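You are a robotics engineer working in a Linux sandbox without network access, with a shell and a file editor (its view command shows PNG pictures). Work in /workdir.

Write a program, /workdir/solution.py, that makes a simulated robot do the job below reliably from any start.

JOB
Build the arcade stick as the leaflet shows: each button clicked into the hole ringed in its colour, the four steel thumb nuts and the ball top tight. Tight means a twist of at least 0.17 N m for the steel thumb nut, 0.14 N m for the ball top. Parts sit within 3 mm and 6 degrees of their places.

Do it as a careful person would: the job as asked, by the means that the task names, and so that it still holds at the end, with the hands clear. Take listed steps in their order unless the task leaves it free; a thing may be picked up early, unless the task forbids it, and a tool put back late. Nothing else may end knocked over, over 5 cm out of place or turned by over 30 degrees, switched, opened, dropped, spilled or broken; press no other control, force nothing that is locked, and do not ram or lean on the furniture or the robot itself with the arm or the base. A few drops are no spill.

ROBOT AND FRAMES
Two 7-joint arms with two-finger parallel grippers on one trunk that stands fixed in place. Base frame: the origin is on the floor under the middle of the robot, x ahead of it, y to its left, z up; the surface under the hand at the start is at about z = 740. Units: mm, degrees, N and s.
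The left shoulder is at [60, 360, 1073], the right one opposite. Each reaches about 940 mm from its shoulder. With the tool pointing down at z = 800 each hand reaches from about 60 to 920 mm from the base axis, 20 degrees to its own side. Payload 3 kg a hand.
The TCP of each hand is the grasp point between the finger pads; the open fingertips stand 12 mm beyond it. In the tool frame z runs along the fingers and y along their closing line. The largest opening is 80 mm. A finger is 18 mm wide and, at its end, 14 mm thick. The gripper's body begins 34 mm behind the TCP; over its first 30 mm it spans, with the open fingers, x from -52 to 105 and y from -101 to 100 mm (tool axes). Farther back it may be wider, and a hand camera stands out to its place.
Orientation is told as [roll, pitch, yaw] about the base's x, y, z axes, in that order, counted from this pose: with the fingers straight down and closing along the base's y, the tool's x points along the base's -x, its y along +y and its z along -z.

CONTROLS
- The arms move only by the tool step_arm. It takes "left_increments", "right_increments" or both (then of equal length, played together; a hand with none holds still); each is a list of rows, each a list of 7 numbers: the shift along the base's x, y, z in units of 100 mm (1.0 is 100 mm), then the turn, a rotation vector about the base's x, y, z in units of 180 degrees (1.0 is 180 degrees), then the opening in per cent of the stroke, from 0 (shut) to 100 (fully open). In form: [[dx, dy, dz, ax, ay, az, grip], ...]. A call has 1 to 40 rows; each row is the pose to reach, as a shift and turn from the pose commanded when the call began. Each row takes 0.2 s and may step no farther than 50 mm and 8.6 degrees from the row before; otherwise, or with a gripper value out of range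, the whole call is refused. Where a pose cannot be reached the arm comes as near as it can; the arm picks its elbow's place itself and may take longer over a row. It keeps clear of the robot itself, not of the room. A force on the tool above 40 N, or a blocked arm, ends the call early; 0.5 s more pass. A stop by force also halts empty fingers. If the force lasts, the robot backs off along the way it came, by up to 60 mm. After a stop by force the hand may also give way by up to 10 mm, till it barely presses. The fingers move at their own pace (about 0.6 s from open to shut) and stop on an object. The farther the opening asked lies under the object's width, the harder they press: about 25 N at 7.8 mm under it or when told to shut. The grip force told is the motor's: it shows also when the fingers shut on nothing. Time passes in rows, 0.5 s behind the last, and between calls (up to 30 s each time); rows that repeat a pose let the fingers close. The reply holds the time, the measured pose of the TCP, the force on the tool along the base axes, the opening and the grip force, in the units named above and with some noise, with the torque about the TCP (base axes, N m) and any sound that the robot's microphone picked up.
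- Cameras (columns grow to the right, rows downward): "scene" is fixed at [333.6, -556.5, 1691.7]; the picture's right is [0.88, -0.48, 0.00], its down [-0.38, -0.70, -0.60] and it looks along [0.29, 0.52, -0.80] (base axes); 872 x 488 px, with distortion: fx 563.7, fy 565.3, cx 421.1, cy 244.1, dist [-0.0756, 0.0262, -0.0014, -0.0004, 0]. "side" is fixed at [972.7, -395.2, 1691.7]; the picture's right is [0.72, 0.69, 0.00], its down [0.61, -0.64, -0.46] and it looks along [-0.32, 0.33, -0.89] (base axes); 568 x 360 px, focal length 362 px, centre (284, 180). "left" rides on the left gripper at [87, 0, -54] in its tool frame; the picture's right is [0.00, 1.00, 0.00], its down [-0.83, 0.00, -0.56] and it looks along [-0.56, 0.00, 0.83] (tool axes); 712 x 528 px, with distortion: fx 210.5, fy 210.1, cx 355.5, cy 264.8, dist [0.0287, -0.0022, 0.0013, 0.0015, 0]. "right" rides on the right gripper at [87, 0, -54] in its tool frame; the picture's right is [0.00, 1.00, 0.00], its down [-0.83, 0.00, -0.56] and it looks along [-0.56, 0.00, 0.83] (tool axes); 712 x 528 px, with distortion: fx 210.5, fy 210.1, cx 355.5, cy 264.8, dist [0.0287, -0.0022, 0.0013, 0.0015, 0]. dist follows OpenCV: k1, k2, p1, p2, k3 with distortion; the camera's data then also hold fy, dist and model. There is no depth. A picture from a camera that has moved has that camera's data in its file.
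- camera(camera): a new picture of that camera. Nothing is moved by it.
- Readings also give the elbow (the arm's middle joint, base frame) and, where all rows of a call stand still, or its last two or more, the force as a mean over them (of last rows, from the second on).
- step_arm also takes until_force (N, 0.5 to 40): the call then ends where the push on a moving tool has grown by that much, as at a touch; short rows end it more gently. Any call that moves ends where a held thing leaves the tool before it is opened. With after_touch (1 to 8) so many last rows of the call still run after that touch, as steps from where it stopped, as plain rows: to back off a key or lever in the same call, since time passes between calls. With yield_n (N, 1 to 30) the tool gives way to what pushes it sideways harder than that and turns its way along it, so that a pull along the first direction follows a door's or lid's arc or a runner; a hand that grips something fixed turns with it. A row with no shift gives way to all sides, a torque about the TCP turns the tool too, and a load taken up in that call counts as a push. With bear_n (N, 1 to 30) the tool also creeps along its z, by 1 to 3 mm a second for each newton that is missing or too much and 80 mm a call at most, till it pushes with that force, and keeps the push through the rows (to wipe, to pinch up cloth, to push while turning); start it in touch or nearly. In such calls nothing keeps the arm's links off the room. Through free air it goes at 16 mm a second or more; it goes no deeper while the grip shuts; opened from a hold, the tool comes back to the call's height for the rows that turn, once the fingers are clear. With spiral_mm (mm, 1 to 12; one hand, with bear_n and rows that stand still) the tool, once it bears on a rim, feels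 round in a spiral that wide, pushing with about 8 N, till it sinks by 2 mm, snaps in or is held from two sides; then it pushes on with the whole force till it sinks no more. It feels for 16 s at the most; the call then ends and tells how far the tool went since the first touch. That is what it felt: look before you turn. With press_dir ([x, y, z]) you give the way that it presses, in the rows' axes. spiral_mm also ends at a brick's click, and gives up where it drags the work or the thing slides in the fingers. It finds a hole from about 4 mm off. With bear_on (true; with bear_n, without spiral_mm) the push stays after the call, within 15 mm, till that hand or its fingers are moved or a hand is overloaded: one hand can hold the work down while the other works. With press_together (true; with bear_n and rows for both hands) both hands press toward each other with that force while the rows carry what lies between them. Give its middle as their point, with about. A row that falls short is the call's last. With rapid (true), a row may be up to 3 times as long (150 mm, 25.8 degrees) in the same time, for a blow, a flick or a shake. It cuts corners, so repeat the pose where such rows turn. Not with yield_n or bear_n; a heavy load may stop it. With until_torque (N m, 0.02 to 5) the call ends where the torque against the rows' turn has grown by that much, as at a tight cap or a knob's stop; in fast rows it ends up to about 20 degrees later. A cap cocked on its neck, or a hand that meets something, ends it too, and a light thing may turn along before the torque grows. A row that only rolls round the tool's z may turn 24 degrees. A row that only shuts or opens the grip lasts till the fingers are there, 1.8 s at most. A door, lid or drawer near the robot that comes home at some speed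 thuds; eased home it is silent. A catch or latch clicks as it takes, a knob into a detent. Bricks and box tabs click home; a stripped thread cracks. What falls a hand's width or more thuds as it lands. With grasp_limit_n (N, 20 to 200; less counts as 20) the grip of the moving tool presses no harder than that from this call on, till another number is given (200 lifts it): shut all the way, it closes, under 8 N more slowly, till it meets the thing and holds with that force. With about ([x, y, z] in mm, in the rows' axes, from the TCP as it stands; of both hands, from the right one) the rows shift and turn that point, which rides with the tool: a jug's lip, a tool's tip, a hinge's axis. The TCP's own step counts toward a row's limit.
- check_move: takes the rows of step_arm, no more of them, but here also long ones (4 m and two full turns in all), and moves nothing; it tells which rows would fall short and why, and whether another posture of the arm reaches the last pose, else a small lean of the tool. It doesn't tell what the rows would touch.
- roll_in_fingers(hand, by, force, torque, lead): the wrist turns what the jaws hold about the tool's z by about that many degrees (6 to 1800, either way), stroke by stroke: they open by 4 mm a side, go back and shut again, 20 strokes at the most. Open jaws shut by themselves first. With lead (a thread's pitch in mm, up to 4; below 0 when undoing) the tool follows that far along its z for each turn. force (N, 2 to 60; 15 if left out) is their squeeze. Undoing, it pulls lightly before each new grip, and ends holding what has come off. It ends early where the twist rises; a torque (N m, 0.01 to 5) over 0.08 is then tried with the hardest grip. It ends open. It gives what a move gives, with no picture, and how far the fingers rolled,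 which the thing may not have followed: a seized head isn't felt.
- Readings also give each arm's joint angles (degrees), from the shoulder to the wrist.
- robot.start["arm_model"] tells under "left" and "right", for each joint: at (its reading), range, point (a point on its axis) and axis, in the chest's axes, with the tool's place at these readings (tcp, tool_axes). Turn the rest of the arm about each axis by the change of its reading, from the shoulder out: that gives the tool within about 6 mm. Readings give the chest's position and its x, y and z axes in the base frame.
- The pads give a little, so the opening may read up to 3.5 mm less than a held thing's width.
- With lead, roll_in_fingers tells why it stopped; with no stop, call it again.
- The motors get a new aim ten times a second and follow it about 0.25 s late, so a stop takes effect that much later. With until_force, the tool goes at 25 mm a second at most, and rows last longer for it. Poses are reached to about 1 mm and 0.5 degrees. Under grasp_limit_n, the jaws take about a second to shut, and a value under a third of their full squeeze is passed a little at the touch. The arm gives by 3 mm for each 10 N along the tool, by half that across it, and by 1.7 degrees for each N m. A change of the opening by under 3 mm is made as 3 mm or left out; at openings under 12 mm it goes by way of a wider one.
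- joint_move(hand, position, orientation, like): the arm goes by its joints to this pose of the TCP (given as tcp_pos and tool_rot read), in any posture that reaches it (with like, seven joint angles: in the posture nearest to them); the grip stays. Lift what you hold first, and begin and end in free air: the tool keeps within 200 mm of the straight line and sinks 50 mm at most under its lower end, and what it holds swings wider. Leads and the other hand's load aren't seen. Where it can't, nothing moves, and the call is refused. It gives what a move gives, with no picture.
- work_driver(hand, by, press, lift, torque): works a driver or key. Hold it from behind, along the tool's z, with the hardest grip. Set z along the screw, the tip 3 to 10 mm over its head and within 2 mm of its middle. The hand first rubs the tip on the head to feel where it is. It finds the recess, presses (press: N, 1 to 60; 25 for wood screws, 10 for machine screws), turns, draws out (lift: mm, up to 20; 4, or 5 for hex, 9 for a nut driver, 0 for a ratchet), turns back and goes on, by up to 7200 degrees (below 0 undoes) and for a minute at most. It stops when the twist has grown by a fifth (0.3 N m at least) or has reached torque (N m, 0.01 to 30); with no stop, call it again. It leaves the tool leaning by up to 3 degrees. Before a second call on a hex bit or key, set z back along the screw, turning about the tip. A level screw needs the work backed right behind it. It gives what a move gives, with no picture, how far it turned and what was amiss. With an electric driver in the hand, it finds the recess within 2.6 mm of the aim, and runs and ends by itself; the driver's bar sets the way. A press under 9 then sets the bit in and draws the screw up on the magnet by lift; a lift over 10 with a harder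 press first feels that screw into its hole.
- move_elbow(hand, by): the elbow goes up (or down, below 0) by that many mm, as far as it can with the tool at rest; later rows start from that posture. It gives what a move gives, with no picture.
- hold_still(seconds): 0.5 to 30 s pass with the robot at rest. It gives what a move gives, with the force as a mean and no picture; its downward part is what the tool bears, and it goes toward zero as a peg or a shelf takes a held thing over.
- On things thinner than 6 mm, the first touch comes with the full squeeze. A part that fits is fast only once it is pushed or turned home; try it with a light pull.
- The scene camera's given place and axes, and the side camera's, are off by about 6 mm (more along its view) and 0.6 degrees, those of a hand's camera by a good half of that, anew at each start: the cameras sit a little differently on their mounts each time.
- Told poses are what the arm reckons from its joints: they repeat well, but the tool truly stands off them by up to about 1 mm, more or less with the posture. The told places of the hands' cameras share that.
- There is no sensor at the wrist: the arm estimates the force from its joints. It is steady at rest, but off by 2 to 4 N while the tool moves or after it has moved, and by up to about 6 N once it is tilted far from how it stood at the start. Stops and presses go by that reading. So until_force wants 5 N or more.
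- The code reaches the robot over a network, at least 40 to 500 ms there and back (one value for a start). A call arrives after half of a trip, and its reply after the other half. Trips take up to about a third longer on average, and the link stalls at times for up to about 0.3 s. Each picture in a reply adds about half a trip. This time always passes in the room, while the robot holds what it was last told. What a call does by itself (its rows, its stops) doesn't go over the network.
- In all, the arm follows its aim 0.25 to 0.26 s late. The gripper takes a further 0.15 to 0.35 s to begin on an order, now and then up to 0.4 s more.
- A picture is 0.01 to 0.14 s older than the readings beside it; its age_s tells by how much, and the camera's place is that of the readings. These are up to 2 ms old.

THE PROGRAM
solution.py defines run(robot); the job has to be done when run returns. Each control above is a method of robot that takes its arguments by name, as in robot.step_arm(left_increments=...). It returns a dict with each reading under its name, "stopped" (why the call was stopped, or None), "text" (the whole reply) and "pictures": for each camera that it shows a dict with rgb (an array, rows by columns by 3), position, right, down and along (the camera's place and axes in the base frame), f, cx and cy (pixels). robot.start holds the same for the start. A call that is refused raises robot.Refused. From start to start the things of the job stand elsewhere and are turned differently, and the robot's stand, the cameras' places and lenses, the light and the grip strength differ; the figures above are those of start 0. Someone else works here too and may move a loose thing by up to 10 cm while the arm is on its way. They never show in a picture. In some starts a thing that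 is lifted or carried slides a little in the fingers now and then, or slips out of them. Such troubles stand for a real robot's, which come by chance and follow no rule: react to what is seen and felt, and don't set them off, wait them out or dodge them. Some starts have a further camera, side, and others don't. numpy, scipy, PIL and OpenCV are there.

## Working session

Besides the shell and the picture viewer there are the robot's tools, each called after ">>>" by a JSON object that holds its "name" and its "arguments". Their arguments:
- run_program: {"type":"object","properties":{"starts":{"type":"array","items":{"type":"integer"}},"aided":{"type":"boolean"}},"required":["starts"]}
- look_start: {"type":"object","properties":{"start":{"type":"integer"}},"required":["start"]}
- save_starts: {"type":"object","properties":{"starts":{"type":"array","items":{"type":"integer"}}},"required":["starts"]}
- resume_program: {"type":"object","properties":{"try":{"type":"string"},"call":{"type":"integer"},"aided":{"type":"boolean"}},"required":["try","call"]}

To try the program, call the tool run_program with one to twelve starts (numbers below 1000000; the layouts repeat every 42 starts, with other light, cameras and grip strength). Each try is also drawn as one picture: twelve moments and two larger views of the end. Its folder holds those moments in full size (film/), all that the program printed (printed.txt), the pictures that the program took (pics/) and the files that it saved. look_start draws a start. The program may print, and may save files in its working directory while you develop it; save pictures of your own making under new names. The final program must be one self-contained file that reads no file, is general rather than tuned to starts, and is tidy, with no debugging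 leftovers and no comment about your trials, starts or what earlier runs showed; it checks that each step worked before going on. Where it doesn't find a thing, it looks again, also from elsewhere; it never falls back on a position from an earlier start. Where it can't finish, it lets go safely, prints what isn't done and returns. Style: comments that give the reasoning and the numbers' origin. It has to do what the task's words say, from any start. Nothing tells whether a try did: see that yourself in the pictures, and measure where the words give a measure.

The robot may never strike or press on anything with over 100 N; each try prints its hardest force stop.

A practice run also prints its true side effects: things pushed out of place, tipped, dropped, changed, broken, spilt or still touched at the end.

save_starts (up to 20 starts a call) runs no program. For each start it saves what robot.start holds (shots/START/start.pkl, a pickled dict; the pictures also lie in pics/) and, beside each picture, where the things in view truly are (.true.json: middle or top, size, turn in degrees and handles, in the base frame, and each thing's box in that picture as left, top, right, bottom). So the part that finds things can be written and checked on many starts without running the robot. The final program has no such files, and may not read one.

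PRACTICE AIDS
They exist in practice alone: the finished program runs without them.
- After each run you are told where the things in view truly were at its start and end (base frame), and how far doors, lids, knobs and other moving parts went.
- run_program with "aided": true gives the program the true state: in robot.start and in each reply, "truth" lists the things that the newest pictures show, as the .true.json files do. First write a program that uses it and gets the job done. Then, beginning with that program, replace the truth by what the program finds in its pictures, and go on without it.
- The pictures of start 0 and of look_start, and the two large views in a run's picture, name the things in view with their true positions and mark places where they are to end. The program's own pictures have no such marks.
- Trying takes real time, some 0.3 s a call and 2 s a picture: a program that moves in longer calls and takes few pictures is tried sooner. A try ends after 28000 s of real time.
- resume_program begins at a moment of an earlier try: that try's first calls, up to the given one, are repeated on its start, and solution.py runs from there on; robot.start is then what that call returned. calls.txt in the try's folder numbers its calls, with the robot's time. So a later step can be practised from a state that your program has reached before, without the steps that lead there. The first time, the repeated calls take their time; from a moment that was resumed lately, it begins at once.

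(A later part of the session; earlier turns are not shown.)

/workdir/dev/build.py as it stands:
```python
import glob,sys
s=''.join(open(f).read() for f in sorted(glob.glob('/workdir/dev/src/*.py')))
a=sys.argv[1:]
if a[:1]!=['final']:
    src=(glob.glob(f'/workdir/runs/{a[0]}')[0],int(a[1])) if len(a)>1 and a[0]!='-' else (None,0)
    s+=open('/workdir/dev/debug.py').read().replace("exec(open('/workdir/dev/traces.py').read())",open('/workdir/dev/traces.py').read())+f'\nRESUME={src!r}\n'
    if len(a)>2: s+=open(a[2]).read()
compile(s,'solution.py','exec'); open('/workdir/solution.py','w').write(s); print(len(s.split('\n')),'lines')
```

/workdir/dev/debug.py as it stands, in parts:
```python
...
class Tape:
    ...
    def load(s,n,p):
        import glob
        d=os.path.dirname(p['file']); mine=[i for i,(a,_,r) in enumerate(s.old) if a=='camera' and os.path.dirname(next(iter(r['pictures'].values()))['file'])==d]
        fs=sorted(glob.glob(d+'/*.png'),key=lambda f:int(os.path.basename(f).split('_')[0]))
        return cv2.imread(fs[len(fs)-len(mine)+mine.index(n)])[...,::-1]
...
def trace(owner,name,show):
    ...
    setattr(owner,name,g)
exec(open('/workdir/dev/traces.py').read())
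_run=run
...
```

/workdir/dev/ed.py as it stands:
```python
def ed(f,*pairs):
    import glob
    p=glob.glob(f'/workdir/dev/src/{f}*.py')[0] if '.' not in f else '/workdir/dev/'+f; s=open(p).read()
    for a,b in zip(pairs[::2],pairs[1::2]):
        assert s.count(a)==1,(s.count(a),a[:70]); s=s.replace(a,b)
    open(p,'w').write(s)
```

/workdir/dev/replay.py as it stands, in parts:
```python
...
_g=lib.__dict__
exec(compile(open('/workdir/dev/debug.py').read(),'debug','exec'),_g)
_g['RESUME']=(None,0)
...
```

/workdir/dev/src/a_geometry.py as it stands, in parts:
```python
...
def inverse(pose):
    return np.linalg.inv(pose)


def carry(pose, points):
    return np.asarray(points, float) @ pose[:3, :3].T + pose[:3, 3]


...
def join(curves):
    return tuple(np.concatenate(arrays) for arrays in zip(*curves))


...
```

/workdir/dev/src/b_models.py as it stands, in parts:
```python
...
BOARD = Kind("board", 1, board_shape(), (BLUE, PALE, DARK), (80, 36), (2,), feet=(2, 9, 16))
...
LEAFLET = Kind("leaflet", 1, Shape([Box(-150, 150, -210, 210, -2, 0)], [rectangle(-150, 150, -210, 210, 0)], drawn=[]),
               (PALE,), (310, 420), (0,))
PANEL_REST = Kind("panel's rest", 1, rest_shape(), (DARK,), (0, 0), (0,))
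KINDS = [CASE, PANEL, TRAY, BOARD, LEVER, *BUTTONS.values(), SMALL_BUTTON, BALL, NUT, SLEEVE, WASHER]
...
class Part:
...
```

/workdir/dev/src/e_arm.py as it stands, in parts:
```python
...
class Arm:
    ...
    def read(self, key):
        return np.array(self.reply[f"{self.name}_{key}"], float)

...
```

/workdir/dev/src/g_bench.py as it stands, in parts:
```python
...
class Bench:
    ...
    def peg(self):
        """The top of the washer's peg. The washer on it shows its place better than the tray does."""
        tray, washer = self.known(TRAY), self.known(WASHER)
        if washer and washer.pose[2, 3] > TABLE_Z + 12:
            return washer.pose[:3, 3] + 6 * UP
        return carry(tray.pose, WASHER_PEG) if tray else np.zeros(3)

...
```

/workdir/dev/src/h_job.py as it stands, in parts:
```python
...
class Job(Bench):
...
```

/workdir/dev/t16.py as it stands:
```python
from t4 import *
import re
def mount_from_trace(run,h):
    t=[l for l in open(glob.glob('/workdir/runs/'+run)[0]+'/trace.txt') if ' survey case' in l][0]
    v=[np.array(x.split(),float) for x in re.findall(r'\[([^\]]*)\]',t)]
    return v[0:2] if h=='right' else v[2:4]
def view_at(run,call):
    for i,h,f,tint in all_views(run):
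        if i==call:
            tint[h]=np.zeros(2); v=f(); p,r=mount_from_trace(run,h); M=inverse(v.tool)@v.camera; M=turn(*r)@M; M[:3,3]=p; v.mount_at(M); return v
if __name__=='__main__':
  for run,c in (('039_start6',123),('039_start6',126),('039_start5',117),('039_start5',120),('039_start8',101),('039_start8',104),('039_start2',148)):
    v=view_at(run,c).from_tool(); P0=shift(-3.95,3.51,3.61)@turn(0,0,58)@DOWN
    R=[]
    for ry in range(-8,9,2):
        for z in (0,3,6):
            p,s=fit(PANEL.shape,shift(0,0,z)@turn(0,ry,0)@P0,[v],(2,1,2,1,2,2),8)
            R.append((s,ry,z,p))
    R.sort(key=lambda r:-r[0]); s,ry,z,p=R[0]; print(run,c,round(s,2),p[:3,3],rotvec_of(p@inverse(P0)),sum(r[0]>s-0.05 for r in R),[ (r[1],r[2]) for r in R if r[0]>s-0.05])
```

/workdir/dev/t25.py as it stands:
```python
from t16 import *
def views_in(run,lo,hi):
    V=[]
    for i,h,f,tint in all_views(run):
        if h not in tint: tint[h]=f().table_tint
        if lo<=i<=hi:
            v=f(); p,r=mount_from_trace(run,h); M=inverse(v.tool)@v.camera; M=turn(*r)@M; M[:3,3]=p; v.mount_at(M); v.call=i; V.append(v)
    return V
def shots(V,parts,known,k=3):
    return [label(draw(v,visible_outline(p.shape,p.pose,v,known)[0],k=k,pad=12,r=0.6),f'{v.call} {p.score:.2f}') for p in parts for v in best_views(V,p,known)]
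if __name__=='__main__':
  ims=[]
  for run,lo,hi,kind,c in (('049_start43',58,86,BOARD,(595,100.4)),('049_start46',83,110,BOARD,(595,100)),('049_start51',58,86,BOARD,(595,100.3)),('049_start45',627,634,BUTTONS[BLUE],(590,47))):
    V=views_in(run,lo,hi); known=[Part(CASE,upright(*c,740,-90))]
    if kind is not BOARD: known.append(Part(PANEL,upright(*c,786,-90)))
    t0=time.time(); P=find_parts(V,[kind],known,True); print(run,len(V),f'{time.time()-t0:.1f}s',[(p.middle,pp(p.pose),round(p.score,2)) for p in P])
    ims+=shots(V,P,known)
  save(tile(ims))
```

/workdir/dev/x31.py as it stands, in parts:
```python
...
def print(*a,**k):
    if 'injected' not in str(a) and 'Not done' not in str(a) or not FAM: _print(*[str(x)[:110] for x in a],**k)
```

>>> {"name": "resume_program", "arguments": {"try": "069_start6010", "call": 56, "aided": true}}

```text
start 6010: the program ran to its end; ended at 203 s after 23 calls; force stops 0; side effects: as rest is still touched; as encoder is still touched; as washer is still touched; picture: runs/073_start6010/film.png
truly, at the start (base frame, mm): lever unit middle [743.0, 206.0, 780.0], turned 146.0 degrees; encoder board middle [747.0, -74.0, 756.0], turned -159.0 degrees; shaft sleeve middle [513.0, -171.0, 757.0], turned 85.0 degrees; dust washer middle [745.0, -50.0, 760.0], turned -98.0 degrees; control panel middle [643.0, 378.0, 768.0], turned -8.0 degrees; steel thumb nut middle [434.0, -147.0, 746.0], turned 116.0 degrees; steel thumb nut middle [361.0, -121.0, 746.0], turned 143.0 degrees; steel thumb nut middle [625.0, -319.0, 746.0], turned 21.0 degrees; steel thumb nut middle [577.0, -302.0, 746.0], turned -159.0 degrees; red arcade button middle [673.0, -159.0, 755.0], turned 107.0 degrees; yellow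 arcade button middle [406.0, 27.0, 755.0], turned -38.0 degrees; blue arcade button middle [603.0, -148.0, 755.0], turned -77.0 degrees; white arcade button middle [788.0, -242.0, 755.0], turned 159.0 degrees; blue arcade button middle [474.0, -267.0, 755.0], turned -100.0 degrees; white arcade button middle [639.0, -64.0, 755.0], turned -89.0 degrees; red arcade button middle [774.0, -174.0, 755.0], turned -27.0 degrees
truly, at the end (base frame, mm): lever unit middle [743.0, 206.0, 780.0], turned 146.0 degrees; encoder board middle [753.0, -134.0, 782.0], turned -159.0 degrees; shaft sleeve middle [513.0, -171.0, 757.0], turned 85.0 degrees; dust washer middle [751.0, -109.0, 782.0], turned -97.0 degrees; control panel middle [643.0, 378.0, 768.0], turned -8.0 degrees; steel thumb nut middle [434.0, -147.0, 746.0], turned 116.0 degrees; steel thumb nut middle [361.0, -121.0, 746.0], turned 143.0 degrees; steel thumb nut middle [625.0, -319.0, 746.0], turned 21.0 degrees; steel thumb nut middle [577.0, -302.0, 746.0], turned -159.0 degrees; red arcade button middle [673.0, -159.0, 755.0], turned 107.0 degrees; yellow arcade button middle [406.0, 27.0, 755.0], turned -38.0 degrees; blue arcade button middle [603.0, -148.0, 755.0], turned -77.0 degrees; white arcade button middle [788.0, -242.0, 755.0], turned 159.0 degrees; blue arcade button middle [474.0, -267.0, 755.0], turned -100.0 degrees; white arcade button middle [639.0, -64.0, 755.0], turned -89.0 degrees; red arcade button middle [774.0, -174.0, 755.0], turned -27.0 degrees
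5.38588865022383
(745.6,-52.4,758.4) y-98.4 t16.9 (748.2,-72.7,749.4) y-158.5 t21.3 [ -5.57 -21.69   0.95]
level (743.0,-60.9,773.3) y-68.8 t4.2 [-2.  -2.3  0.5] 43.1 enc[748, -74, 765]t7y-158 dus[745, -50, 758]t6y-94
out16 [758.7, 62.7, 760.3] (743.8,-71.2,772.0) y-68.6 t3.7 [-0.5  9.7  1.3] 43.1 enc[749, -84, 763]t3y-158 dus[746, -60, 758]t3y-94
out22 [757.8, 59.9, 760.4] (743.7,-74.8,772.1) y-68.5 t3.6 [-1.3 13.4  0.9] 43.1 enc[748, -87, 763]t2y-158 dus[745, -63, 758]t2y-94
out28 [757.2, 57.5, 760.2] (744.3,-78.5,772.0) y-68.3 t3.4 [ 1.3 18.3 -1.7] 43.1 enc[748, -90, 762]t3y-158 dus[746, -65, 758]t3y-95
out34 [758.8, 63.8, 759.8] (746.6,-92.8,772.7) y-68.7 t4.1 [-1.1 -2.5 -0.7] 43.1 enc[750, -103, 760]t12y-159 dus[747, -78, 760]t12y-97
out40 [759.5, 67.3, 759.7] (747.6,-101.2,770.9) y-68.7 t4.3 [-0.2 -0.8 -1.2] 43.1 enc[751, -111, 758]t12y-159 dus[748, -86, 758]t12y-97
out46 [759.5, 67.3, 759.7] (748.5,-107.1,770.5) y-68.7 t4.3 [-1.7 -0.1 -0.4] 43.1 enc[751, -117, 757]t12y-159 dus[749, -92, 758]t12y-97
out52 [759.5, 67.3, 759.7] (748.9,-112.4,770.4) y-68.7 t4.3 [-0.4 -0.3 -1.7] 43.1 enc[752, -122, 757]t12y-159 dus[750, -97, 757]t12y-97
out58 [759.5, 67.3, 759.7] (749.7,-118.9,770.1) y-68.7 t4.3 [-0.9  0.  -1. ] 43.1 enc[753, -128, 757]t12y-159 dus[750, -103, 757]t12y-97
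out64 [759.5, 67.3, 759.7] (750.4,-125.3,770.1) y-68.7 t4.3 [ 0.1  0.1 -0.6] 43.1 enc[753, -135, 757]t12y-159 dus[751, -110, 757]t12y-97
up (750.2,-124.7,795.1) y-68.7 t4.3 [-1.6 -1.1 -1.5] 43.1 enc[753, -134, 782]t12y-159 dus[751, -109, 782]t12y-97
calls 80 real 73 cpu 27
```

```bash
cd /workdir/dev; cat > /tmp/e5.py <<'EOF'
from ed import ed
ed('g','''        """Whether the peg stands in the board's outline; beside a board that only touches it, its axis is 5 mm off."""
        top = carry(inverse(part.pose), self.peg())
        return part.kind is BOARD and np.all(np.abs(top[:2]) < (42, 20)) and 3 < top[2] < 11
''','''        """Whether the peg stands in the board's outline, or so near that the washer is jammed under the connector."""
        x, y, z = carry(inverse(part.pose), self.peg())
        return part.kind is BOARD and abs(x) < 42 and -29 < y < 20 and 3 < z < 11
''','''"the board is wedged on the washer's peg, and would take the whole tray along"''','''"the board is jammed with the washer on its peg, and must not be forced"''')
EOF
PYTHONPATH=. python3 /tmp/e5.py; python3 build.py - 0 x31.py; python3 -c "print([(s,s%42) for s in (4003,4004,3001,3002,3003,3004)])"
```

```text
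2235 lines
[(4003, 13), (4004, 14), (3001, 19), (3002, 20), (3003, 21), (3004, 22)]
```

>>> {"name": "run_program", "arguments": {"starts": [4002,4004,3001,3002], "aided": true}}

```text
start 4002: the program ran to its end; ended at 928 s after 369 calls; force stops 0; side effects: none; picture: runs/074_start4002/film.png
truly, at the start (base frame, mm): lever unit middle [751.0, 247.0, 780.0], turned -63.0 degrees; encoder board middle [724.0, -104.0, 746.0], turned -97.0 degrees; shaft sleeve middle [897.0, -195.0, 757.0], turned -34.0 degrees; dust washer middle [734.0, 6.0, 757.0], turned -93.0 degrees; control panel middle [567.0, 404.0, 768.0], turned -4.0 degrees; steel thumb nut middle [676.0, -90.0, 746.0], turned 77.0 degrees; steel thumb nut middle [609.0, -61.0, 746.0], turned -3.0 degrees; steel thumb nut middle [690.0, -246.0, 746.0], turned 60.0 degrees; steel thumb nut middle [600.0, -272.0, 746.0], turned 159.0 degrees; red arcade button middle [512.0, -272.0, 755.0], turned 168.0 degrees; yellow arcade button middle [447.0, 140.0, 755.0], turned 168.0 degrees; blue arcade button middle [441.0, -14.0, 755.0], turned -149.0 degrees; white arcade button middle [500.0, -85.0, 755.0], turned 118.0 degrees; blue arcade button middle [540.0, -218.0, 755.0], turned -98.0 degrees; white arcade button middle [852.0, -285.0, 755.0], turned -10.0 degrees; red arcade button middle [746.0, -243.0, 755.0], turned -109.0 degrees
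truly, at the end (base frame, mm): lever unit middle [591.0, 177.0, 786.0], turned -90.0 degrees; encoder board middle [590.0, 55.0, 760.0], turned -91.0 degrees; shaft sleeve middle [591.0, 176.0, 801.0], turned 148.0 degrees; dust washer middle [591.0, 177.0, 791.0], turned -120.0 degrees; control panel middle [595.0, 100.0, 788.0], turned -90.0 degrees; steel thumb nut middle [676.0, -90.0, 746.0], turned 77.0 degrees; steel thumb nut middle [609.0, -61.0, 746.0], turned -3.0 degrees; steel thumb nut middle [690.0, -246.0, 746.0], turned 60.0 degrees; steel thumb nut middle [600.0, -272.0, 746.0], turned 159.0 degrees; red arcade button middle [491.0, -20.0, 755.0], turned -69.0 degrees; yellow arcade button middle [447.0, 140.0, 755.0], turned 168.0 degrees; blue arcade button middle [416.0, 35.0, 755.0], turned -136.0 degrees; white arcade button middle [500.0, -85.0, 755.0], turned 118.0 degrees; blue arcade button middle [540.0, -218.0, 755.0], turned -98.0 degrees; white arcade button middle [852.0, -285.0, 755.0], turned -10.0 degrees; red arcade button middle [746.0, -243.0, 755.0], turned -109.0 degrees
lever: the lever has slipped out of the fingers
ball top: it can't be stood on its flat
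ball top: it can't be stood on its flat
ball top: it can't be stood on its flat
ball top: it can't be stood on its flat
ball top: it can't be stood on its flat
FAILED ball top the ball top could not be set in
calls 370 real 721 cpu 237

start 4004: the program ran to its end; ended at 1164 s after 453 calls; force stops 0; side effects: none; picture: runs/074_start4004/film.png
truly, at the start (base frame, mm): lever unit middle [745.0, 135.0, 780.0], turned -93.0 degrees; encoder board middle [740.0, 4.0, 761.0], turned -85.0 degrees; shaft sleeve middle [685.0, -246.0, 757.0], turned 49.0 degrees; dust washer middle [751.0, -106.0, 757.0], turned -85.0 degrees; control panel middle [531.0, 271.0, 768.0], turned 14.0 degrees; steel thumb nut middle [766.0, -224.0, 746.0], turned -104.0 degrees; steel thumb nut middle [573.0, -406.0, 746.0], turned 32.0 degrees; steel thumb nut middle [548.0, -245.0, 746.0], turned -37.0 degrees; steel thumb nut middle [725.0, -214.0, 746.0], turned -84.0 degrees; red arcade button middle [390.0, -357.0, 755.0], turned -21.0 degrees; yellow arcade button middle [504.0, -192.0, 755.0], turned -83.0 degrees; blue arcade button middle [374.0, -143.0, 755.0], turned 116.0 degrees; white arcade button middle [449.0, -11.0, 755.0], turned 142.0 degrees; blue arcade button middle [302.0, -193.0, 755.0], turned 112.0 degrees; white arcade button middle [585.0, -175.0, 755.0], turned 110.0 degrees; red arcade button middle [661.0, -354.0, 755.0], turned 1.0 degrees
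truly, at the end (base frame, mm): lever unit middle [591.0, 76.0, 786.0], turned -89.0 degrees; encoder board middle [590.0, -45.0, 760.0], turned -90.0 degrees; shaft sleeve middle [591.0, 76.0, 801.0], turned -158.0 degrees; dust washer middle [656.0, 54.0, 791.0], turned -115.0 degrees; control panel middle [595.0, 0.0, 788.0], turned -90.0 degrees; steel thumb nut middle [766.0, -224.0, 746.0], turned -104.0 degrees; steel thumb nut middle [573.0, -406.0, 746.0], turned 32.0 degrees; steel thumb nut middle [548.0, -245.0, 746.0], turned -37.0 degrees; steel thumb nut middle [725.0, -214.0, 746.0], turned -84.0 degrees; red arcade button middle [390.0, -357.0, 755.0], turned -21.0 degrees; yellow arcade button middle [504.0, -192.0, 755.0], turned -83.0 degrees; blue arcade button middle [374.0, -143.0, 755.0], turned 116.0 degrees; white arcade button middle [449.0, -11.0, 755.0], turned 142.0 degrees; blue arcade button middle [302.0, -193.0, 755.0], turned 112.0 degrees; white arcade button middle [585.0, -175.0, 755.0], turned 110.0 degrees; red arcade button middle [661.0, -354.0, 755.0], turned 1.0 degrees
washer: there is no way to grasp the washer
washer: there is no way to grasp the washer
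washer: there is no way to grasp the washer
washer: there is no way to grasp the washer
washer: there is no way to grasp the washer
FAILED washer the washer could not be set in
calls 454 real 930 cpu 313

start 3001: the program ran to its end; ended at 563 s after 312 calls; force stops 0; side effects: none; picture: runs/074_start3001/film.png
truly, at the start (base frame, mm): lever unit middle [809.0, 152.0, 780.0], turned -91.0 degrees; encoder board middle [689.0, -194.0, 746.0], turned -130.0 degrees; shaft sleeve middle [696.0, -110.0, 757.0], turned -111.0 degrees; dust washer middle [795.0, -61.0, 757.0], turned -90.0 degrees; control panel middle [637.0, 286.0, 768.0], turned -1.0 degrees; steel thumb nut middle [882.0, -380.0, 746.0], turned 15.0 degrees; steel thumb nut middle [737.0, -375.0, 746.0], turned 21.0 degrees; steel thumb nut middle [922.0, -239.0, 746.0], turned 110.0 degrees; steel thumb nut middle [731.0, -210.0, 746.0], turned -161.0 degrees; red arcade button middle [464.0, -193.0, 755.0], turned 6.0 degrees; yellow arcade button middle [770.0, -122.0, 755.0], turned -79.0 degrees; blue arcade button middle [711.0, -296.0, 755.0], turned -159.0 degrees; white arcade button middle [552.0, -196.0, 755.0], turned -85.0 degrees; blue arcade button middle [487.0, -66.0, 755.0], turned -3.0 degrees; white arcade button middle [536.0, -136.0, 755.0], turned -97.0 degrees; red arcade button middle [588.0, -281.0, 755.0], turned 94.0 degrees
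truly, at the end (base frame, mm): lever unit middle [641.0, 126.0, 786.0], turned -90.0 degrees; encoder board middle [640.0, 5.0, 760.0], turned -90.0 degrees; shaft sleeve middle [696.0, -110.0, 757.0], turned -111.0 degrees; dust washer middle [795.0, -61.0, 757.0], turned -90.0 degrees; control panel middle [646.0, 50.0, 788.0], turned -90.0 degrees; steel thumb nut middle [882.0, -380.0, 746.0], turned 15.0 degrees; steel thumb nut middle [737.0, -375.0, 746.0], turned 21.0 degrees; steel thumb nut middle [922.0, -239.0, 746.0], turned 110.0 degrees; steel thumb nut middle [731.0, -210.0, 746.0], turned -161.0 degrees; red arcade button middle [464.0, -193.0, 755.0], turned 6.0 degrees; yellow arcade button middle [770.0, -122.0, 755.0], turned -79.0 degrees; blue arcade button middle [711.0, -296.0, 755.0], turned -159.0 degrees; white arcade button middle [552.0, -196.0, 755.0], turned -85.0 degrees; blue arcade button middle [487.0, -66.0, 755.0], turned -3.0 degrees; white arcade button middle [536.0, -136.0, 755.0], turned -97.0 degrees; red arcade button middle [588.0, -281.0, 755.0], turned 94.0 degrees
board: the fingers read 0.0 mm on the board
panel: the panel has shifted in the fingers
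Stopped: end of test.
calls 313 real 441 cpu 92

start 3002: the program ran to its end; ended at 601 s after 209 calls; force stops 0; side effects: none; picture: runs/074_start3002/film.png
truly, at the start (base frame, mm): lever unit middle [811.0, 28.0, 780.0], turned -67.0 degrees; encoder board middle [786.0, -244.0, 750.0], turned 174.0 degrees; shaft sleeve middle [722.0, -496.0, 757.0], turned 49.0 degrees; dust washer middle [798.0, -207.0, 760.0], turned -89.0 degrees; control panel middle [587.0, 163.0, 768.0], turned -8.0 degrees; steel thumb nut middle [751.0, -346.0, 746.0], turned -164.0 degrees; steel thumb nut middle [653.0, -417.0, 746.0], turned 25.0 degrees; steel thumb nut middle [803.0, -411.0, 746.0], turned 9.0 degrees; steel thumb nut middle [579.0, -324.0, 746.0], turned 79.0 degrees; red arcade button middle [903.0, -473.0, 755.0], turned 105.0 degrees; yellow arcade button middle [804.0, -519.0, 755.0], turned -8.0 degrees; blue arcade button middle [513.0, -296.0, 755.0], turned -159.0 degrees; white arcade button middle [684.0, -289.0, 755.0], turned -77.0 degrees; blue arcade button middle [582.0, -392.0, 755.0], turned -5.0 degrees; white arcade button middle [816.0, -342.0, 755.0], turned -70.0 degrees; red arcade button middle [516.0, -210.0, 755.0], turned -48.0 degrees
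truly, at the end (base frame, mm): lever unit middle [641.0, -24.0, 786.0], turned -89.0 degrees; encoder board middle [752.0, -127.0, 748.0], turned -98.0 degrees; shaft sleeve middle [722.0, -496.0, 757.0], turned 49.0 degrees; dust washer middle [798.0, -207.0, 760.0], turned -89.0 degrees; control panel middle [645.0, -100.0, 788.0], turned -90.0 degrees; steel thumb nut middle [751.0, -346.0, 746.0], turned -164.0 degrees; steel thumb nut middle [653.0, -417.0, 746.0], turned 25.0 degrees; steel thumb nut middle [803.0, -411.0, 746.0], turned 9.0 degrees; steel thumb nut middle [579.0, -324.0, 746.0], turned 79.0 degrees; red arcade button middle [903.0, -473.0, 755.0], turned 105.0 degrees; yellow arcade button middle [804.0, -519.0, 755.0], turned -8.0 degrees; blue arcade button middle [513.0, -296.0, 755.0], turned -159.0 degrees; white arcade button middle [684.0, -289.0, 755.0], turned -77.0 degrees; blue arcade button middle [582.0, -392.0, 755.0], turned -5.0 degrees; white arcade button middle [816.0, -342.0, 755.0], turned -70.0 degrees; red arcade button middle [516.0, -210.0, 755.0], turned -48.0 degrees
board: the board has slipped out of the fingers
board: there is no way to grasp the board
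board: there is no way to grasp the board
board: there is no way to grasp the board
board: there is no way to grasp the board
board: there is no way to grasp the board
FAILED board the board could not be set in
Stopped: end of test.
calls 210 real 540 cpu 223
```

```bash
cd /workdir/dev; f(){ grep -v " touch \| locate\|check_held\|lift_elbow" ../runs/$1/trace.txt | awk -v a=$2 -v b=$3 '$1>=a && $1<=b' | cut -c1-${4:-165}; }; echo 4002; f 074_start4002 225 369 | grep -v take_stock | head -30; echo 4004; f 074_start4004 150 230 | head -24; echo 3002;  f 074_start3002 46 110 | head -20; echo 3001;  f 074_start3001 46 70 | head; grep -A3 "INJECT" ../runs/074_start3001/trace.txt | cut -c1-160
```

```text
4002
225 520s put_down ok
228 529s best_grasp sleeve mounting=True left cost 1.6 w12.8 at (366.7,58.9,772.0) y-90.0 t0.0 to (591.7,177.0,815.1) y-30.1 t0.0
230 534s follow (367.3,60.4,740.1) y120.0 t0.0 0.97 True
232 537s follow (367.4,60.4,739.8) y120.0 t0.0 0.92 True
237 546s fit_held [ 0.34 -0.09 31.55] [ -0.05   0.73 150.28] 0.69 w13.1 f21.9
237 546s pick ok
248 569s lower ok
252 575s mount ok
255 582s best_grasp washer mounting=True right cost 3.0 w36.4 at (734.2,5.6,764.8) y29.9 t8.1 to (590.5,177.6,802.0) y89.9 t0.0
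257 589s follow (735.1,5.6,755.9) y-0.1 t8.1 0.66 True
259 592s follow (735.0,5.5,756.1) y-0.2 t0.5 0.60 True
264 600s fit_held [-0.48 -0.14  9.24] [ 0.07  0.67 30.32] 0.47 w37.1 f21.8
264 600s pick ok
265 602s INJECT washer (735.7,4.9,789.7) y30.1 t0.3
265 602s mount TROUBLE injected drop
275 625s recover done
275 625s BELIEF washer [734.   5. 758.]/t2/0.61 TRUE 735,5,758/t1 734,4,757/t0
278 639s best_grasp washer mounting=True left cost 2.9 w36.4 at (734.0,4.7,765.8) y-33.0 t1.8 to (590.5,177.6,802.0) y-60.1 t0.0
280 645s follow (733.5,5.4,756.5) y177.0 t1.8 0.66 True
282 648s follow (733.6,5.4,755.8) y176.9 t0.5 0.66 True
287 656s fit_held [ 0.7  -0.01  8.23] [ -0.12   0.19 150.06] 0.67 w37.1 f22.3
287 656s pick ok
296 674s lower ok
300 679s mount ok
303 686s best_grasp ball top mounting=True right cost 1.2 w31.9 at (512.5,-272.9,759.9) y60.0 t0.0 to (590.3,176.9,838.0) y105.0 t0.0
305 691s follow (512.8,-272.3,740.4) y0.0 t0.0 0.52 True
307 694s follow (512.9,-272.1,741.2) y-0.0 t0.0 0.58 True
312 704s fit_held [ 1.35 -0.06 20.49] [ 0.2   0.45 60.17] 0.42 w31.9 f22.3
312 704s pick ok
314 710s INJECT ball top (490.2,42.0,819.9) y-169.0 t0.8
4004
151 302s pick ok
166 341s take_stock ball t 748,-375 0.99; red bu 662,-353 0.85; thumb  573,-406 0.85; yellow 890,-311 0.82; white  449,-10 0.81; blue b 303,-192 0.73; thumb  724,-21
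166 341s put_down ok
166 341s best_grasp sleeve mounting=True none
167 341s best_grasp sleeve mounting=False right cost 22.8 w12.3 at (385.5,70.6,756.3) y-21.3 t25.9 to (367.2,80.9,778.6) y-149.5 t40.0
170 370s follow (353.3,83.3,746.2) y69.0 t88.8 0.93 True
172 373s follow (353.2,83.4,746.0) y-111.6 t89.9 0.84 True
177 380s pick ok
192 420s take_stock ball t 748,-375 0.99; red bu 662,-353 0.85; thumb  573,-406 0.85; yellow 890,-311 0.82; white  449,-10 0.81; blue b 303,-192 0.73; thumb  724,-21
192 420s put_down ok
192 420s best_grasp sleeve mounting=True none
193 420s best_grasp sleeve mounting=False right cost 9.4 w12.3 at (364.0,79.3,756.4) y-149.0 t28.5 to (357.3,85.0,771.4) y149.5 t61.3
196 445s follow (336.9,62.9,746.5) y120.8 t89.8 0.90 True
198 449s follow (337.0,62.8,746.6) y121.3 t89.5 0.85 True
202 455s pick ok
208 471s put_down ok
209 471s best_grasp sleeve mounting=True right cost 1.7 w12.8 at (365.1,80.0,772.0) y105.1 t0.0 to (591.3,76.4,815.6) y75.3 t0.0
212 478s follow (365.4,81.6,740.1) y60.1 t0.0 0.96 True
214 481s follow (365.5,81.7,740.0) y60.1 t0.0 0.83 True
218 488s fit_held [ 0.12 -0.17 32.07] [ 0.32 -0.05 45.04] 0.69 w12.1 f37.9
218 488s pick ok
227 506s lower ok
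3002
47 107s can_follow NO right hand would fall short: row 21, 22 (row 21: joint 2, 7 at its end (1 is at the shoulder); short by 5.0 mm and 42.0 
48 107s best_grasp board mounting=True right cost 6.1 w43.2 at (786.6,-232.3,763.5) y-95.6 t21.6 to (627.6,-144.5,770.8) y0.1 t10.1
50 112s follow (785.2,-243.0,744.3) y174.3 t11.6 0.98 True
52 115s follow (785.2,-243.0,743.6) y174.4 t10.9 0.97 True
57 123s fit_held [-15.62   0.22  12.89] [-8.12 -7.97 90.57] 0.83 w43.3 f23.5
58 125s pick ok
60 132s STOP step_arm stopped in row 23 (right hand): the held thing left the tool; the commanded pose is now the measured one
60 132s mount TROUBLE the board has slipped out of the fingers
70 152s take_stock panel 587,163 0.77; black  557,-493 0.97; ball t 579,-262 0.93; red bu 903,-473 0.86; yellow 493,-452 0.81; yellow 804,-519 0.79; thumb  751,-345 
70 152s recover done
70 152s best_grasp board mounting=True none
70 152s best_grasp board mounting=False none
70 152s best_grasp board mounting=False none
70 152s mount TROUBLE there is no way to grasp the board
81 203s take_stock panel 587,163 0.77; black  557,-493 0.97; ball t 579,-262 0.93; red bu 903,-473 0.86; yellow 493,-452 0.81; yellow 804,-519 0.79; thumb  751,-345 
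81 203s recover done
81 203s best_grasp board mounting=True none
81 203s best_grasp board mounting=False none
81 203s best_grasp board mounting=False none
81 203s mount TROUBLE there is no way to grasp the board
3001
68 122s take_stock panel 637,285 0.81; board 690,-193 0.94; ball t 590,-279 1.00; sleeve 696,-109 0.90; blue b 712,-295 0.83; yellow 504,-257 0.80; yellow 770,-121 0
68 122s search done
68 122s survey case (645.0,49.7,740.2) y-90.0 t0.1 mounts [ 85.92   0.77 -54.87][ 0.05 -0.45 -0.19] [ 82.07  -1.7  -45.38][ 0.23 -0.02 -0.48]
70 128s best_grasp board mounting=True right cost 1.4 w43.2 at (678.3,-183.7,754.4) y-39.4 t0.2 to (625.6,4.7,769.2) y-0.0 t0.1
154 284s INJECT panel (576.3,244.2,843.0) y40.6 t0.1
154 284s mount TROUBLE injected drop
164 300s take_stock ball t 590,-279 1.00; sleeve 696,-109 0.90; blue b 712,-295 0.83; yellow 504,-257 0.80; yellow 770,-121 0.78; thumb  738,-374 0.77; thumb  7
187 342s take_stock ball t 590,-279 1.00; sleeve 696,-109 0.90; blue b 712,-295 0.83; yellow 504,-257 0.80; yellow 770,-121 0.78; thumb  738,-374 0.77; thumb  7
```

```bash
cd /workdir/dev; cat > tr.sh <<'EOF'
#!/bin/bash
grep -v " touch \| locate\|check_held\|lift_elbow\|take_stock" /workdir/runs/$1/trace.txt | awk -v a=$2 -v b=$3 '$1>=a && $1<=b' | cut -c1-${4:-150}
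EOF
chmod +x tr.sh; grep take_stock ../runs/074_start4002/trace.txt | sed -E 's/^([0-9]+).*(ball t[^;]*).*MISSING(.*)/\1 \2 \3/' | cut -c1-80; grep -m1 take_stock ../runs/074_start4002/trace.txt | tr ';' '\n' | grep "red\|ball"; echo; ./tr.sh 074_start4002 314 340 | head -8; echo 3001; ./tr.sh 074_start3001 70 100; ./tr.sh 074_start3001 145 312; grep check_held ../runs/074_start3001/trace.txt | tail -4;  grep "^70 .*take_stock" ../runs/074_start3002/trace.txt | tr ';' '\n' | grep "board"
```

```text
44 ball t 512,-273 1.00  ['red button']
67 ball t 512,-273 1.00  ['red button']
114 ball t 512,-273 1.00  ['red button']
137 ball t 512,-273 1.00  []
208 ball t 512,-273 1.00  []
275 ball t 512,-273 1.00  []
325 ball t 490,-19 0.46   []
335 ball t 490,-3 0.46   []
345 ball t 490,-3 0.46   []
355 ball t 490,-3 0.46   []
365 ball t 490,-3 0.46   []
 ball t 512,-273 1.00
 red bu 747,-243 0.78
 white  853,-284 0.49 MISSING ['red button']

314 710s INJECT ball top (490.2,42.0,819.9) y-169.0 t0.8
314 710s mount TROUBLE injected drop
325 736s recover done
325 736s BELIEF ball top [490. -19. 756.]/t0/0.46 TRUE 
325 736s best_grasp ball top mounting=False none
335 784s recover done
335 784s BELIEF ball top [490. -19. 756.]/t90/0.46 TRUE 
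335 784s best_grasp ball top mounting=False none
3001
70 128s best_grasp board mounting=True right cost 1.4 w43.2 at (678.3,-183.7,754.4) y-39.4 t0.2 to (625.6,4.7,769.2) y-0.0 t0.1
72 132s follow (689.1,-193.0,739.5) y-129.4 t0.2 0.95 True
74 135s follow (689.1,-193.0,739.6) y-129.4 t0.2 0.95 True
78 141s pick TROUBLE the fingers read 0.0 mm on the board
78 141s mount TROUBLE the fingers read 0.0 mm on the board
88 161s recover done
89 161s best_grasp board mounting=True right cost 4.3 w6.3 at (616.6,-136.1,755.3) y54.6 t5.1 to (627.6,9.1,769.9) y90.0 t5.0
93 194s follow (624.1,-147.1,739.4) y-125.3 t0.1 0.89 True
95 197s follow (624.1,-147.0,739.7) y-125.3 t0.6 0.88 True
100 203s fit_held [  4.88 -12.47  15.32] [  8.18   0.34 179.64] 0.77 w6.0 f31.0
100 203s pick ok
145 271s follow (637.2,284.9,766.2) y-1.1 t0.1 0.84 True
147 274s follow (637.2,285.0,766.3) y-1.1 t0.0 0.87 True
152 281s fit_held [-3.99  3.45  4.46] [-0.33 -0.01 57.77] 0.93 w19.8 f31.2
152 281s pick ok
154 284s INJECT panel (576.3,244.2,843.0) y40.6 t0.1
154 284s mount TROUBLE injected drop
187 342s search done
187 342s recover done
187 342s BELIEF panel  TRUE 591,277,761/t5
209 382s search done
231 418s search done
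255 461s search done
256 461s can_follow NO left hand would fall short: row 12, 13, 14, 15, 16, 17, 18, 19, 20, 21 (row 12: joint 2, 7 at its end (1 is at the shoul
257 461s best_grasp panel mounting=True left cost 1.7 w20.0 at (593.3,271.0,768.3) y-127.9 t0.1 to (639.8,48.7,790.1) y148.0 t0.0
259 470s follow (591.0,276.4,763.2) y-5.7 t0.0 0.25 True
261 473s follow (590.9,276.8,762.1) y-5.1 t0.1 0.23 True
266 480s fit_held [ 3.89 -3.85  4.35] [   0.37   -0.03 -121.54] 0.20 w20.1 f31.0
266 480s pick ok
269 486s mount TROUBLE the panel has shifted in the fingers
275 502s put_down ok
285 521s recover done
285 521s BELIEF panel [638. 285. 768.]/t0/1.00 TRUE 638,286,768/t0 637,286,768/t0
286 521s can_follow NO left hand would fall short: row 12, 13, 14, 15, 16, 17, 18, 19 (row 12: joint 7 at its end (1 is at the shoulder); short
287 521s best_grasp panel mounting=True left cost 1.7 w20.0 at (638.9,279.9,770.3) y-123.2 t0.0 to (639.8,48.7,790.1) y148.0 t0.0
290 524s follow (637.3,285.4,766.4) y-0.7 t0.1 0.79 True
292 527s follow (637.2,285.5,765.9) y-0.7 t0.1 0.81 True
297 534s fit_held [ 3.15 -3.48  3.29] [  -0.6    -0.58 -122.19] 0.98 w20.1 f31.0
297 534s pick ok
304 546s lower ok
308 552s mount ok
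129 252s check_held [-1.03  0.16 63.3 ] [ -0.06  -0.32 -29.59] 0.56 w8.7
132 255s check_held [-1.03  0.17 63.3 ] [ -0.06  -0.32 -29.59] 0.59 w8.7
269 486s check_held TROUBLE the panel has shifted in the fingers
300 540s check_held [ 3.17 -3.41  3.29] [  -0.59   -0.56 -122.2 ] 0.96 w20.1
 board 750,-126 0.95 MISSING []
```

```bash
cd /workdir/dev; ./tr.sh 074_start4004 236 275; ls replay* t2[0-4].py t3[4-9].py 2>/dev/null; cat > rp.py <<'EOF'
"""replays a run offline with the current source up to a call; leaves the job in JOB"""
import sys,os,glob,subprocess
def replay(run,upto,extra='x31.py',hook=None):
    s=''.join(open(f).read() for f in sorted(glob.glob('/workdir/dev/src/*.py')))
    s+=open('/workdir/dev/debug.py').read().replace("exec(open('/workdir/dev/traces.py').read())",open('/workdir/dev/traces.py').read())+'\nRESUME=(None,0)\n'
    if extra: s+=open('/workdir/dev/'+extra).read()
    os.chdir('/workdir/runs/'+run); G={'__name__':'sol'}; import types; m=types.ModuleType('sol'); sys.modules['sol']=m; G=m.__dict__; exec(compile(s,'sol','exec'),G); os.chdir('/workdir/dev')
    init=G['Job'].__init__
    def keep(j,r): init(j,r); G['JOB']=j
    G['Job'].__init__=keep
    if hook: hook(G)
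    G['run'](None,'/workdir/runs/'+run,upto); return G
def dump(G,name):
    import pickle; j=G['JOB']
    pickle.dump(dict(built=[(p.kind.name,p.pose,p.score) for p in j.built],fixtures=[(p.kind.name,p.pose,p.score) for p in j.fixtures],loose=[(p.kind.name,p.pose,p.score) for p in j.loose],bare=j.bare,turning_x=j.turning_x,start=G['TAPE'].start),open(f'/workdir/dev/states/{name}.pkl','wb'))
if __name__=='__main__':
    os.makedirs('/workdir/dev/states',exist_ok=True)
    G=replay(sys.argv[1],int(sys.argv[2]),None if len(sys.argv)>3 else 'x31.py'); print(G['TRACE'][-1][:200]); dump(G,f'{sys.argv[1]}_{sys.argv[2]}')
EOF
cat > st.py <<'EOF'
from t25 import *
ALL={k.name:k for k in KINDS+[LEAFLET,PANEL_REST]}
class Fake:
    Refused=RuntimeError
    def __init__(s,start): s.start=start
def state(name):
    d=pickle.load(open(f'/workdir/dev/states/{name}.pkl','rb')); j=Job(Fake(d['start']))
    for k in ('built','fixtures','loose'): setattr(j,k,[Part(ALL[n],p,s) for n,p,s in d[k]])
    j.bare,j.turning_x=d['bare'],d['turning_x']
    for a in j.arms: a.can_follow=lambda p:True
    j.hand_over_to=j.park=lambda a:None
    return j
EOF
(timeout 500 python3 rp.py 074_start3002 70 > /tmp/a.txt 2>&1 &) ; sleep 1
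```

```text
237 521s follow (750.4,-105.5,755.7) y-84.9 t0.5 0.58 True
242 528s fit_held [-0.1  -0.02  8.87] [   0.11    0.01 -135.2 ] 0.44 w35.9 f38.0
242 528s pick ok
244 533s INJECT washer (641.7,77.0,839.3) y105.9 t0.3
244 533s mount TROUBLE injected drop
254 553s recover done
254 553s BELIEF washer [656.  55. 791.]/t0/0.65 TRUE 751,-106,782/t1 656,54,791/t0
254 553s best_grasp washer mounting=True none
254 553s best_grasp washer mounting=False none
254 553s best_grasp washer mounting=False none
254 553s mount TROUBLE there is no way to grasp the washer
264 602s recover done
264 602s BELIEF washer [656.  55. 791.]/t0/0.66 TRUE 656,54,791/t0
264 602s best_grasp washer mounting=True none
264 602s best_grasp washer mounting=False none
264 602s best_grasp washer mounting=False none
264 602s mount TROUBLE there is no way to grasp the washer
274 651s recover done
274 651s BELIEF washer [656.  55. 791.]/t0/0.66 TRUE 656,54,791/t0
274 651s best_grasp washer mounting=True none
274 651s best_grasp washer mounting=False none
274 651s best_grasp washer mounting=False none
274 651s mount TROUBLE there is no way to grasp the washer
replay.py
t20.py
t21.py
t22.py
t23.py
t24.py
t34.py
t35.py
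t36.py
t37.py
t38.py
t39.py
```

```bash
cd /workdir/dev; ls; cat /tmp/a.txt | tail -20; ls states 2>/dev/null; wc -l src/*; cat rp.py st.py
```

```text
__pycache__
base0.py
base1.py
build.py
debug.py
e1.py
e2.py
e3.py
e4.py
ed.py
ev.py
fix0L.npy
fix0R.npy
grip.txt
hdr.py
inj.py
lg.py
lib.py
m1.py
m2.py
m3.py
m4.py
m5.py
m6.py
mkj.py
mkset.py
replay.py
rp.py
sets
src
st.py
states
t.py
t10.py
t11.py
t12.py
t13.py
t14.py
t15.py
t16.py
t17.py
t18.py
t19.py
t2.py
t20.py
t21.py
t22.py
t23.py
t24.py
t25.py
t26.py
t27.py
t28.py
t29.py
t3.py
t30.py
t31.py
t32.py
t33.py
t34.py
t35.py
t36.py
t37.py
t38.py
t39.py
t4.py
t40.py
t41.py
t42.py
t43.py
t44.py
t45.py
t46.py
t47.py
t5.py
t6.py
t7.py
t8.py
t9.py
t_feas.py
t_find.py
t_layout.py
t_leaf.py
t_plan.py
tr.sh
traces.py
v1.py
view.py
vis0.py
x1.py
x10.py
x11.py
x2.py
x3.py
x30.py
x31.py
x4.py
x40.py
x41.py
x42.py
x43.py
x5.py
x6.py
x7.py
x8.py
x9.py
xraw.py
   233 src/a_geometry.py
   159 src/b_models.py
   193 src/c_vision.py
   398 src/d_find.py
   211 src/e_arm.py
   222 src/f_plan.py
   374 src/g_bench.py
   293 src/h_job.py
  2083 total
"""replays a run offline with the current source up to a call; leaves the job in JOB"""
import sys,os,glob,subprocess
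def replay(run,upto,extra='x31.py',hook=None):
    s=''.join(open(f).read() for f in sorted(glob.glob('/workdir/dev/src/*.py')))
    s+=open('/workdir/dev/debug.py').read().replace("exec(open('/workdir/dev/traces.py').read())",open('/workdir/dev/traces.py').read())+'\nRESUME=(None,0)\n'
    if extra: s+=open('/workdir/dev/'+extra).read()
    os.chdir('/workdir/runs/'+run); G={'__name__':'sol'}; import types; m=types.ModuleType('sol'); sys.modules['sol']=m; G=m.__dict__; exec(compile(s,'sol','exec'),G); os.chdir('/workdir/dev')
    init=G['Job'].__init__
    def keep(j,r): init(j,r); G['JOB']=j
    G['Job'].__init__=keep
    if hook: hook(G)
    G['run'](None,'/workdir/runs/'+run,upto); return G
def dump(G,name):
    import pickle; j=G['JOB']
    pickle.dump(dict(built=[(p.kind.name,p.pose,p.score) for p in j.built],fixtures=[(p.kind.name,p.pose,p.score) for p in j.fixtures],loose=[(p.kind.name,p.pose,p.score) for p in j.loose],bare=j.bare,turning_x=j.turning_x,start=G['TAPE'].start),open(f'/workdir/dev/states/{name}.pkl','wb'))
if __name__=='__main__':
    os.makedirs('/workdir/dev/states',exist_ok=True)
    G=replay(sys.argv[1],int(sys.argv[2]),None if len(sys.argv)>3 else 'x31.py'); print(G['TRACE'][-1][:200]); dump(G,f'{sys.argv[1]}_{sys.argv[2]}')
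from t25 import *
ALL={k.name:k for k in KINDS+[LEAFLET,PANEL_REST]}
class Fake:
    Refused=RuntimeError
    def __init__(s,start): s.start=start
def state(name):
    d=pickle.load(open(f'/workdir/dev/states/{name}.pkl','rb')); j=Job(Fake(d['start']))
    for k in ('built','fixtures','loose'): setattr(j,k,[Part(ALL[n],p,s) for n,p,s in d[k]])
    j.bare,j.turning_x=d['bare'],d['turning_x']
    for a in j.arms: a.can_follow=lambda p:True
    j.hand_over_to=j.park=lambda a:None
    return j
```

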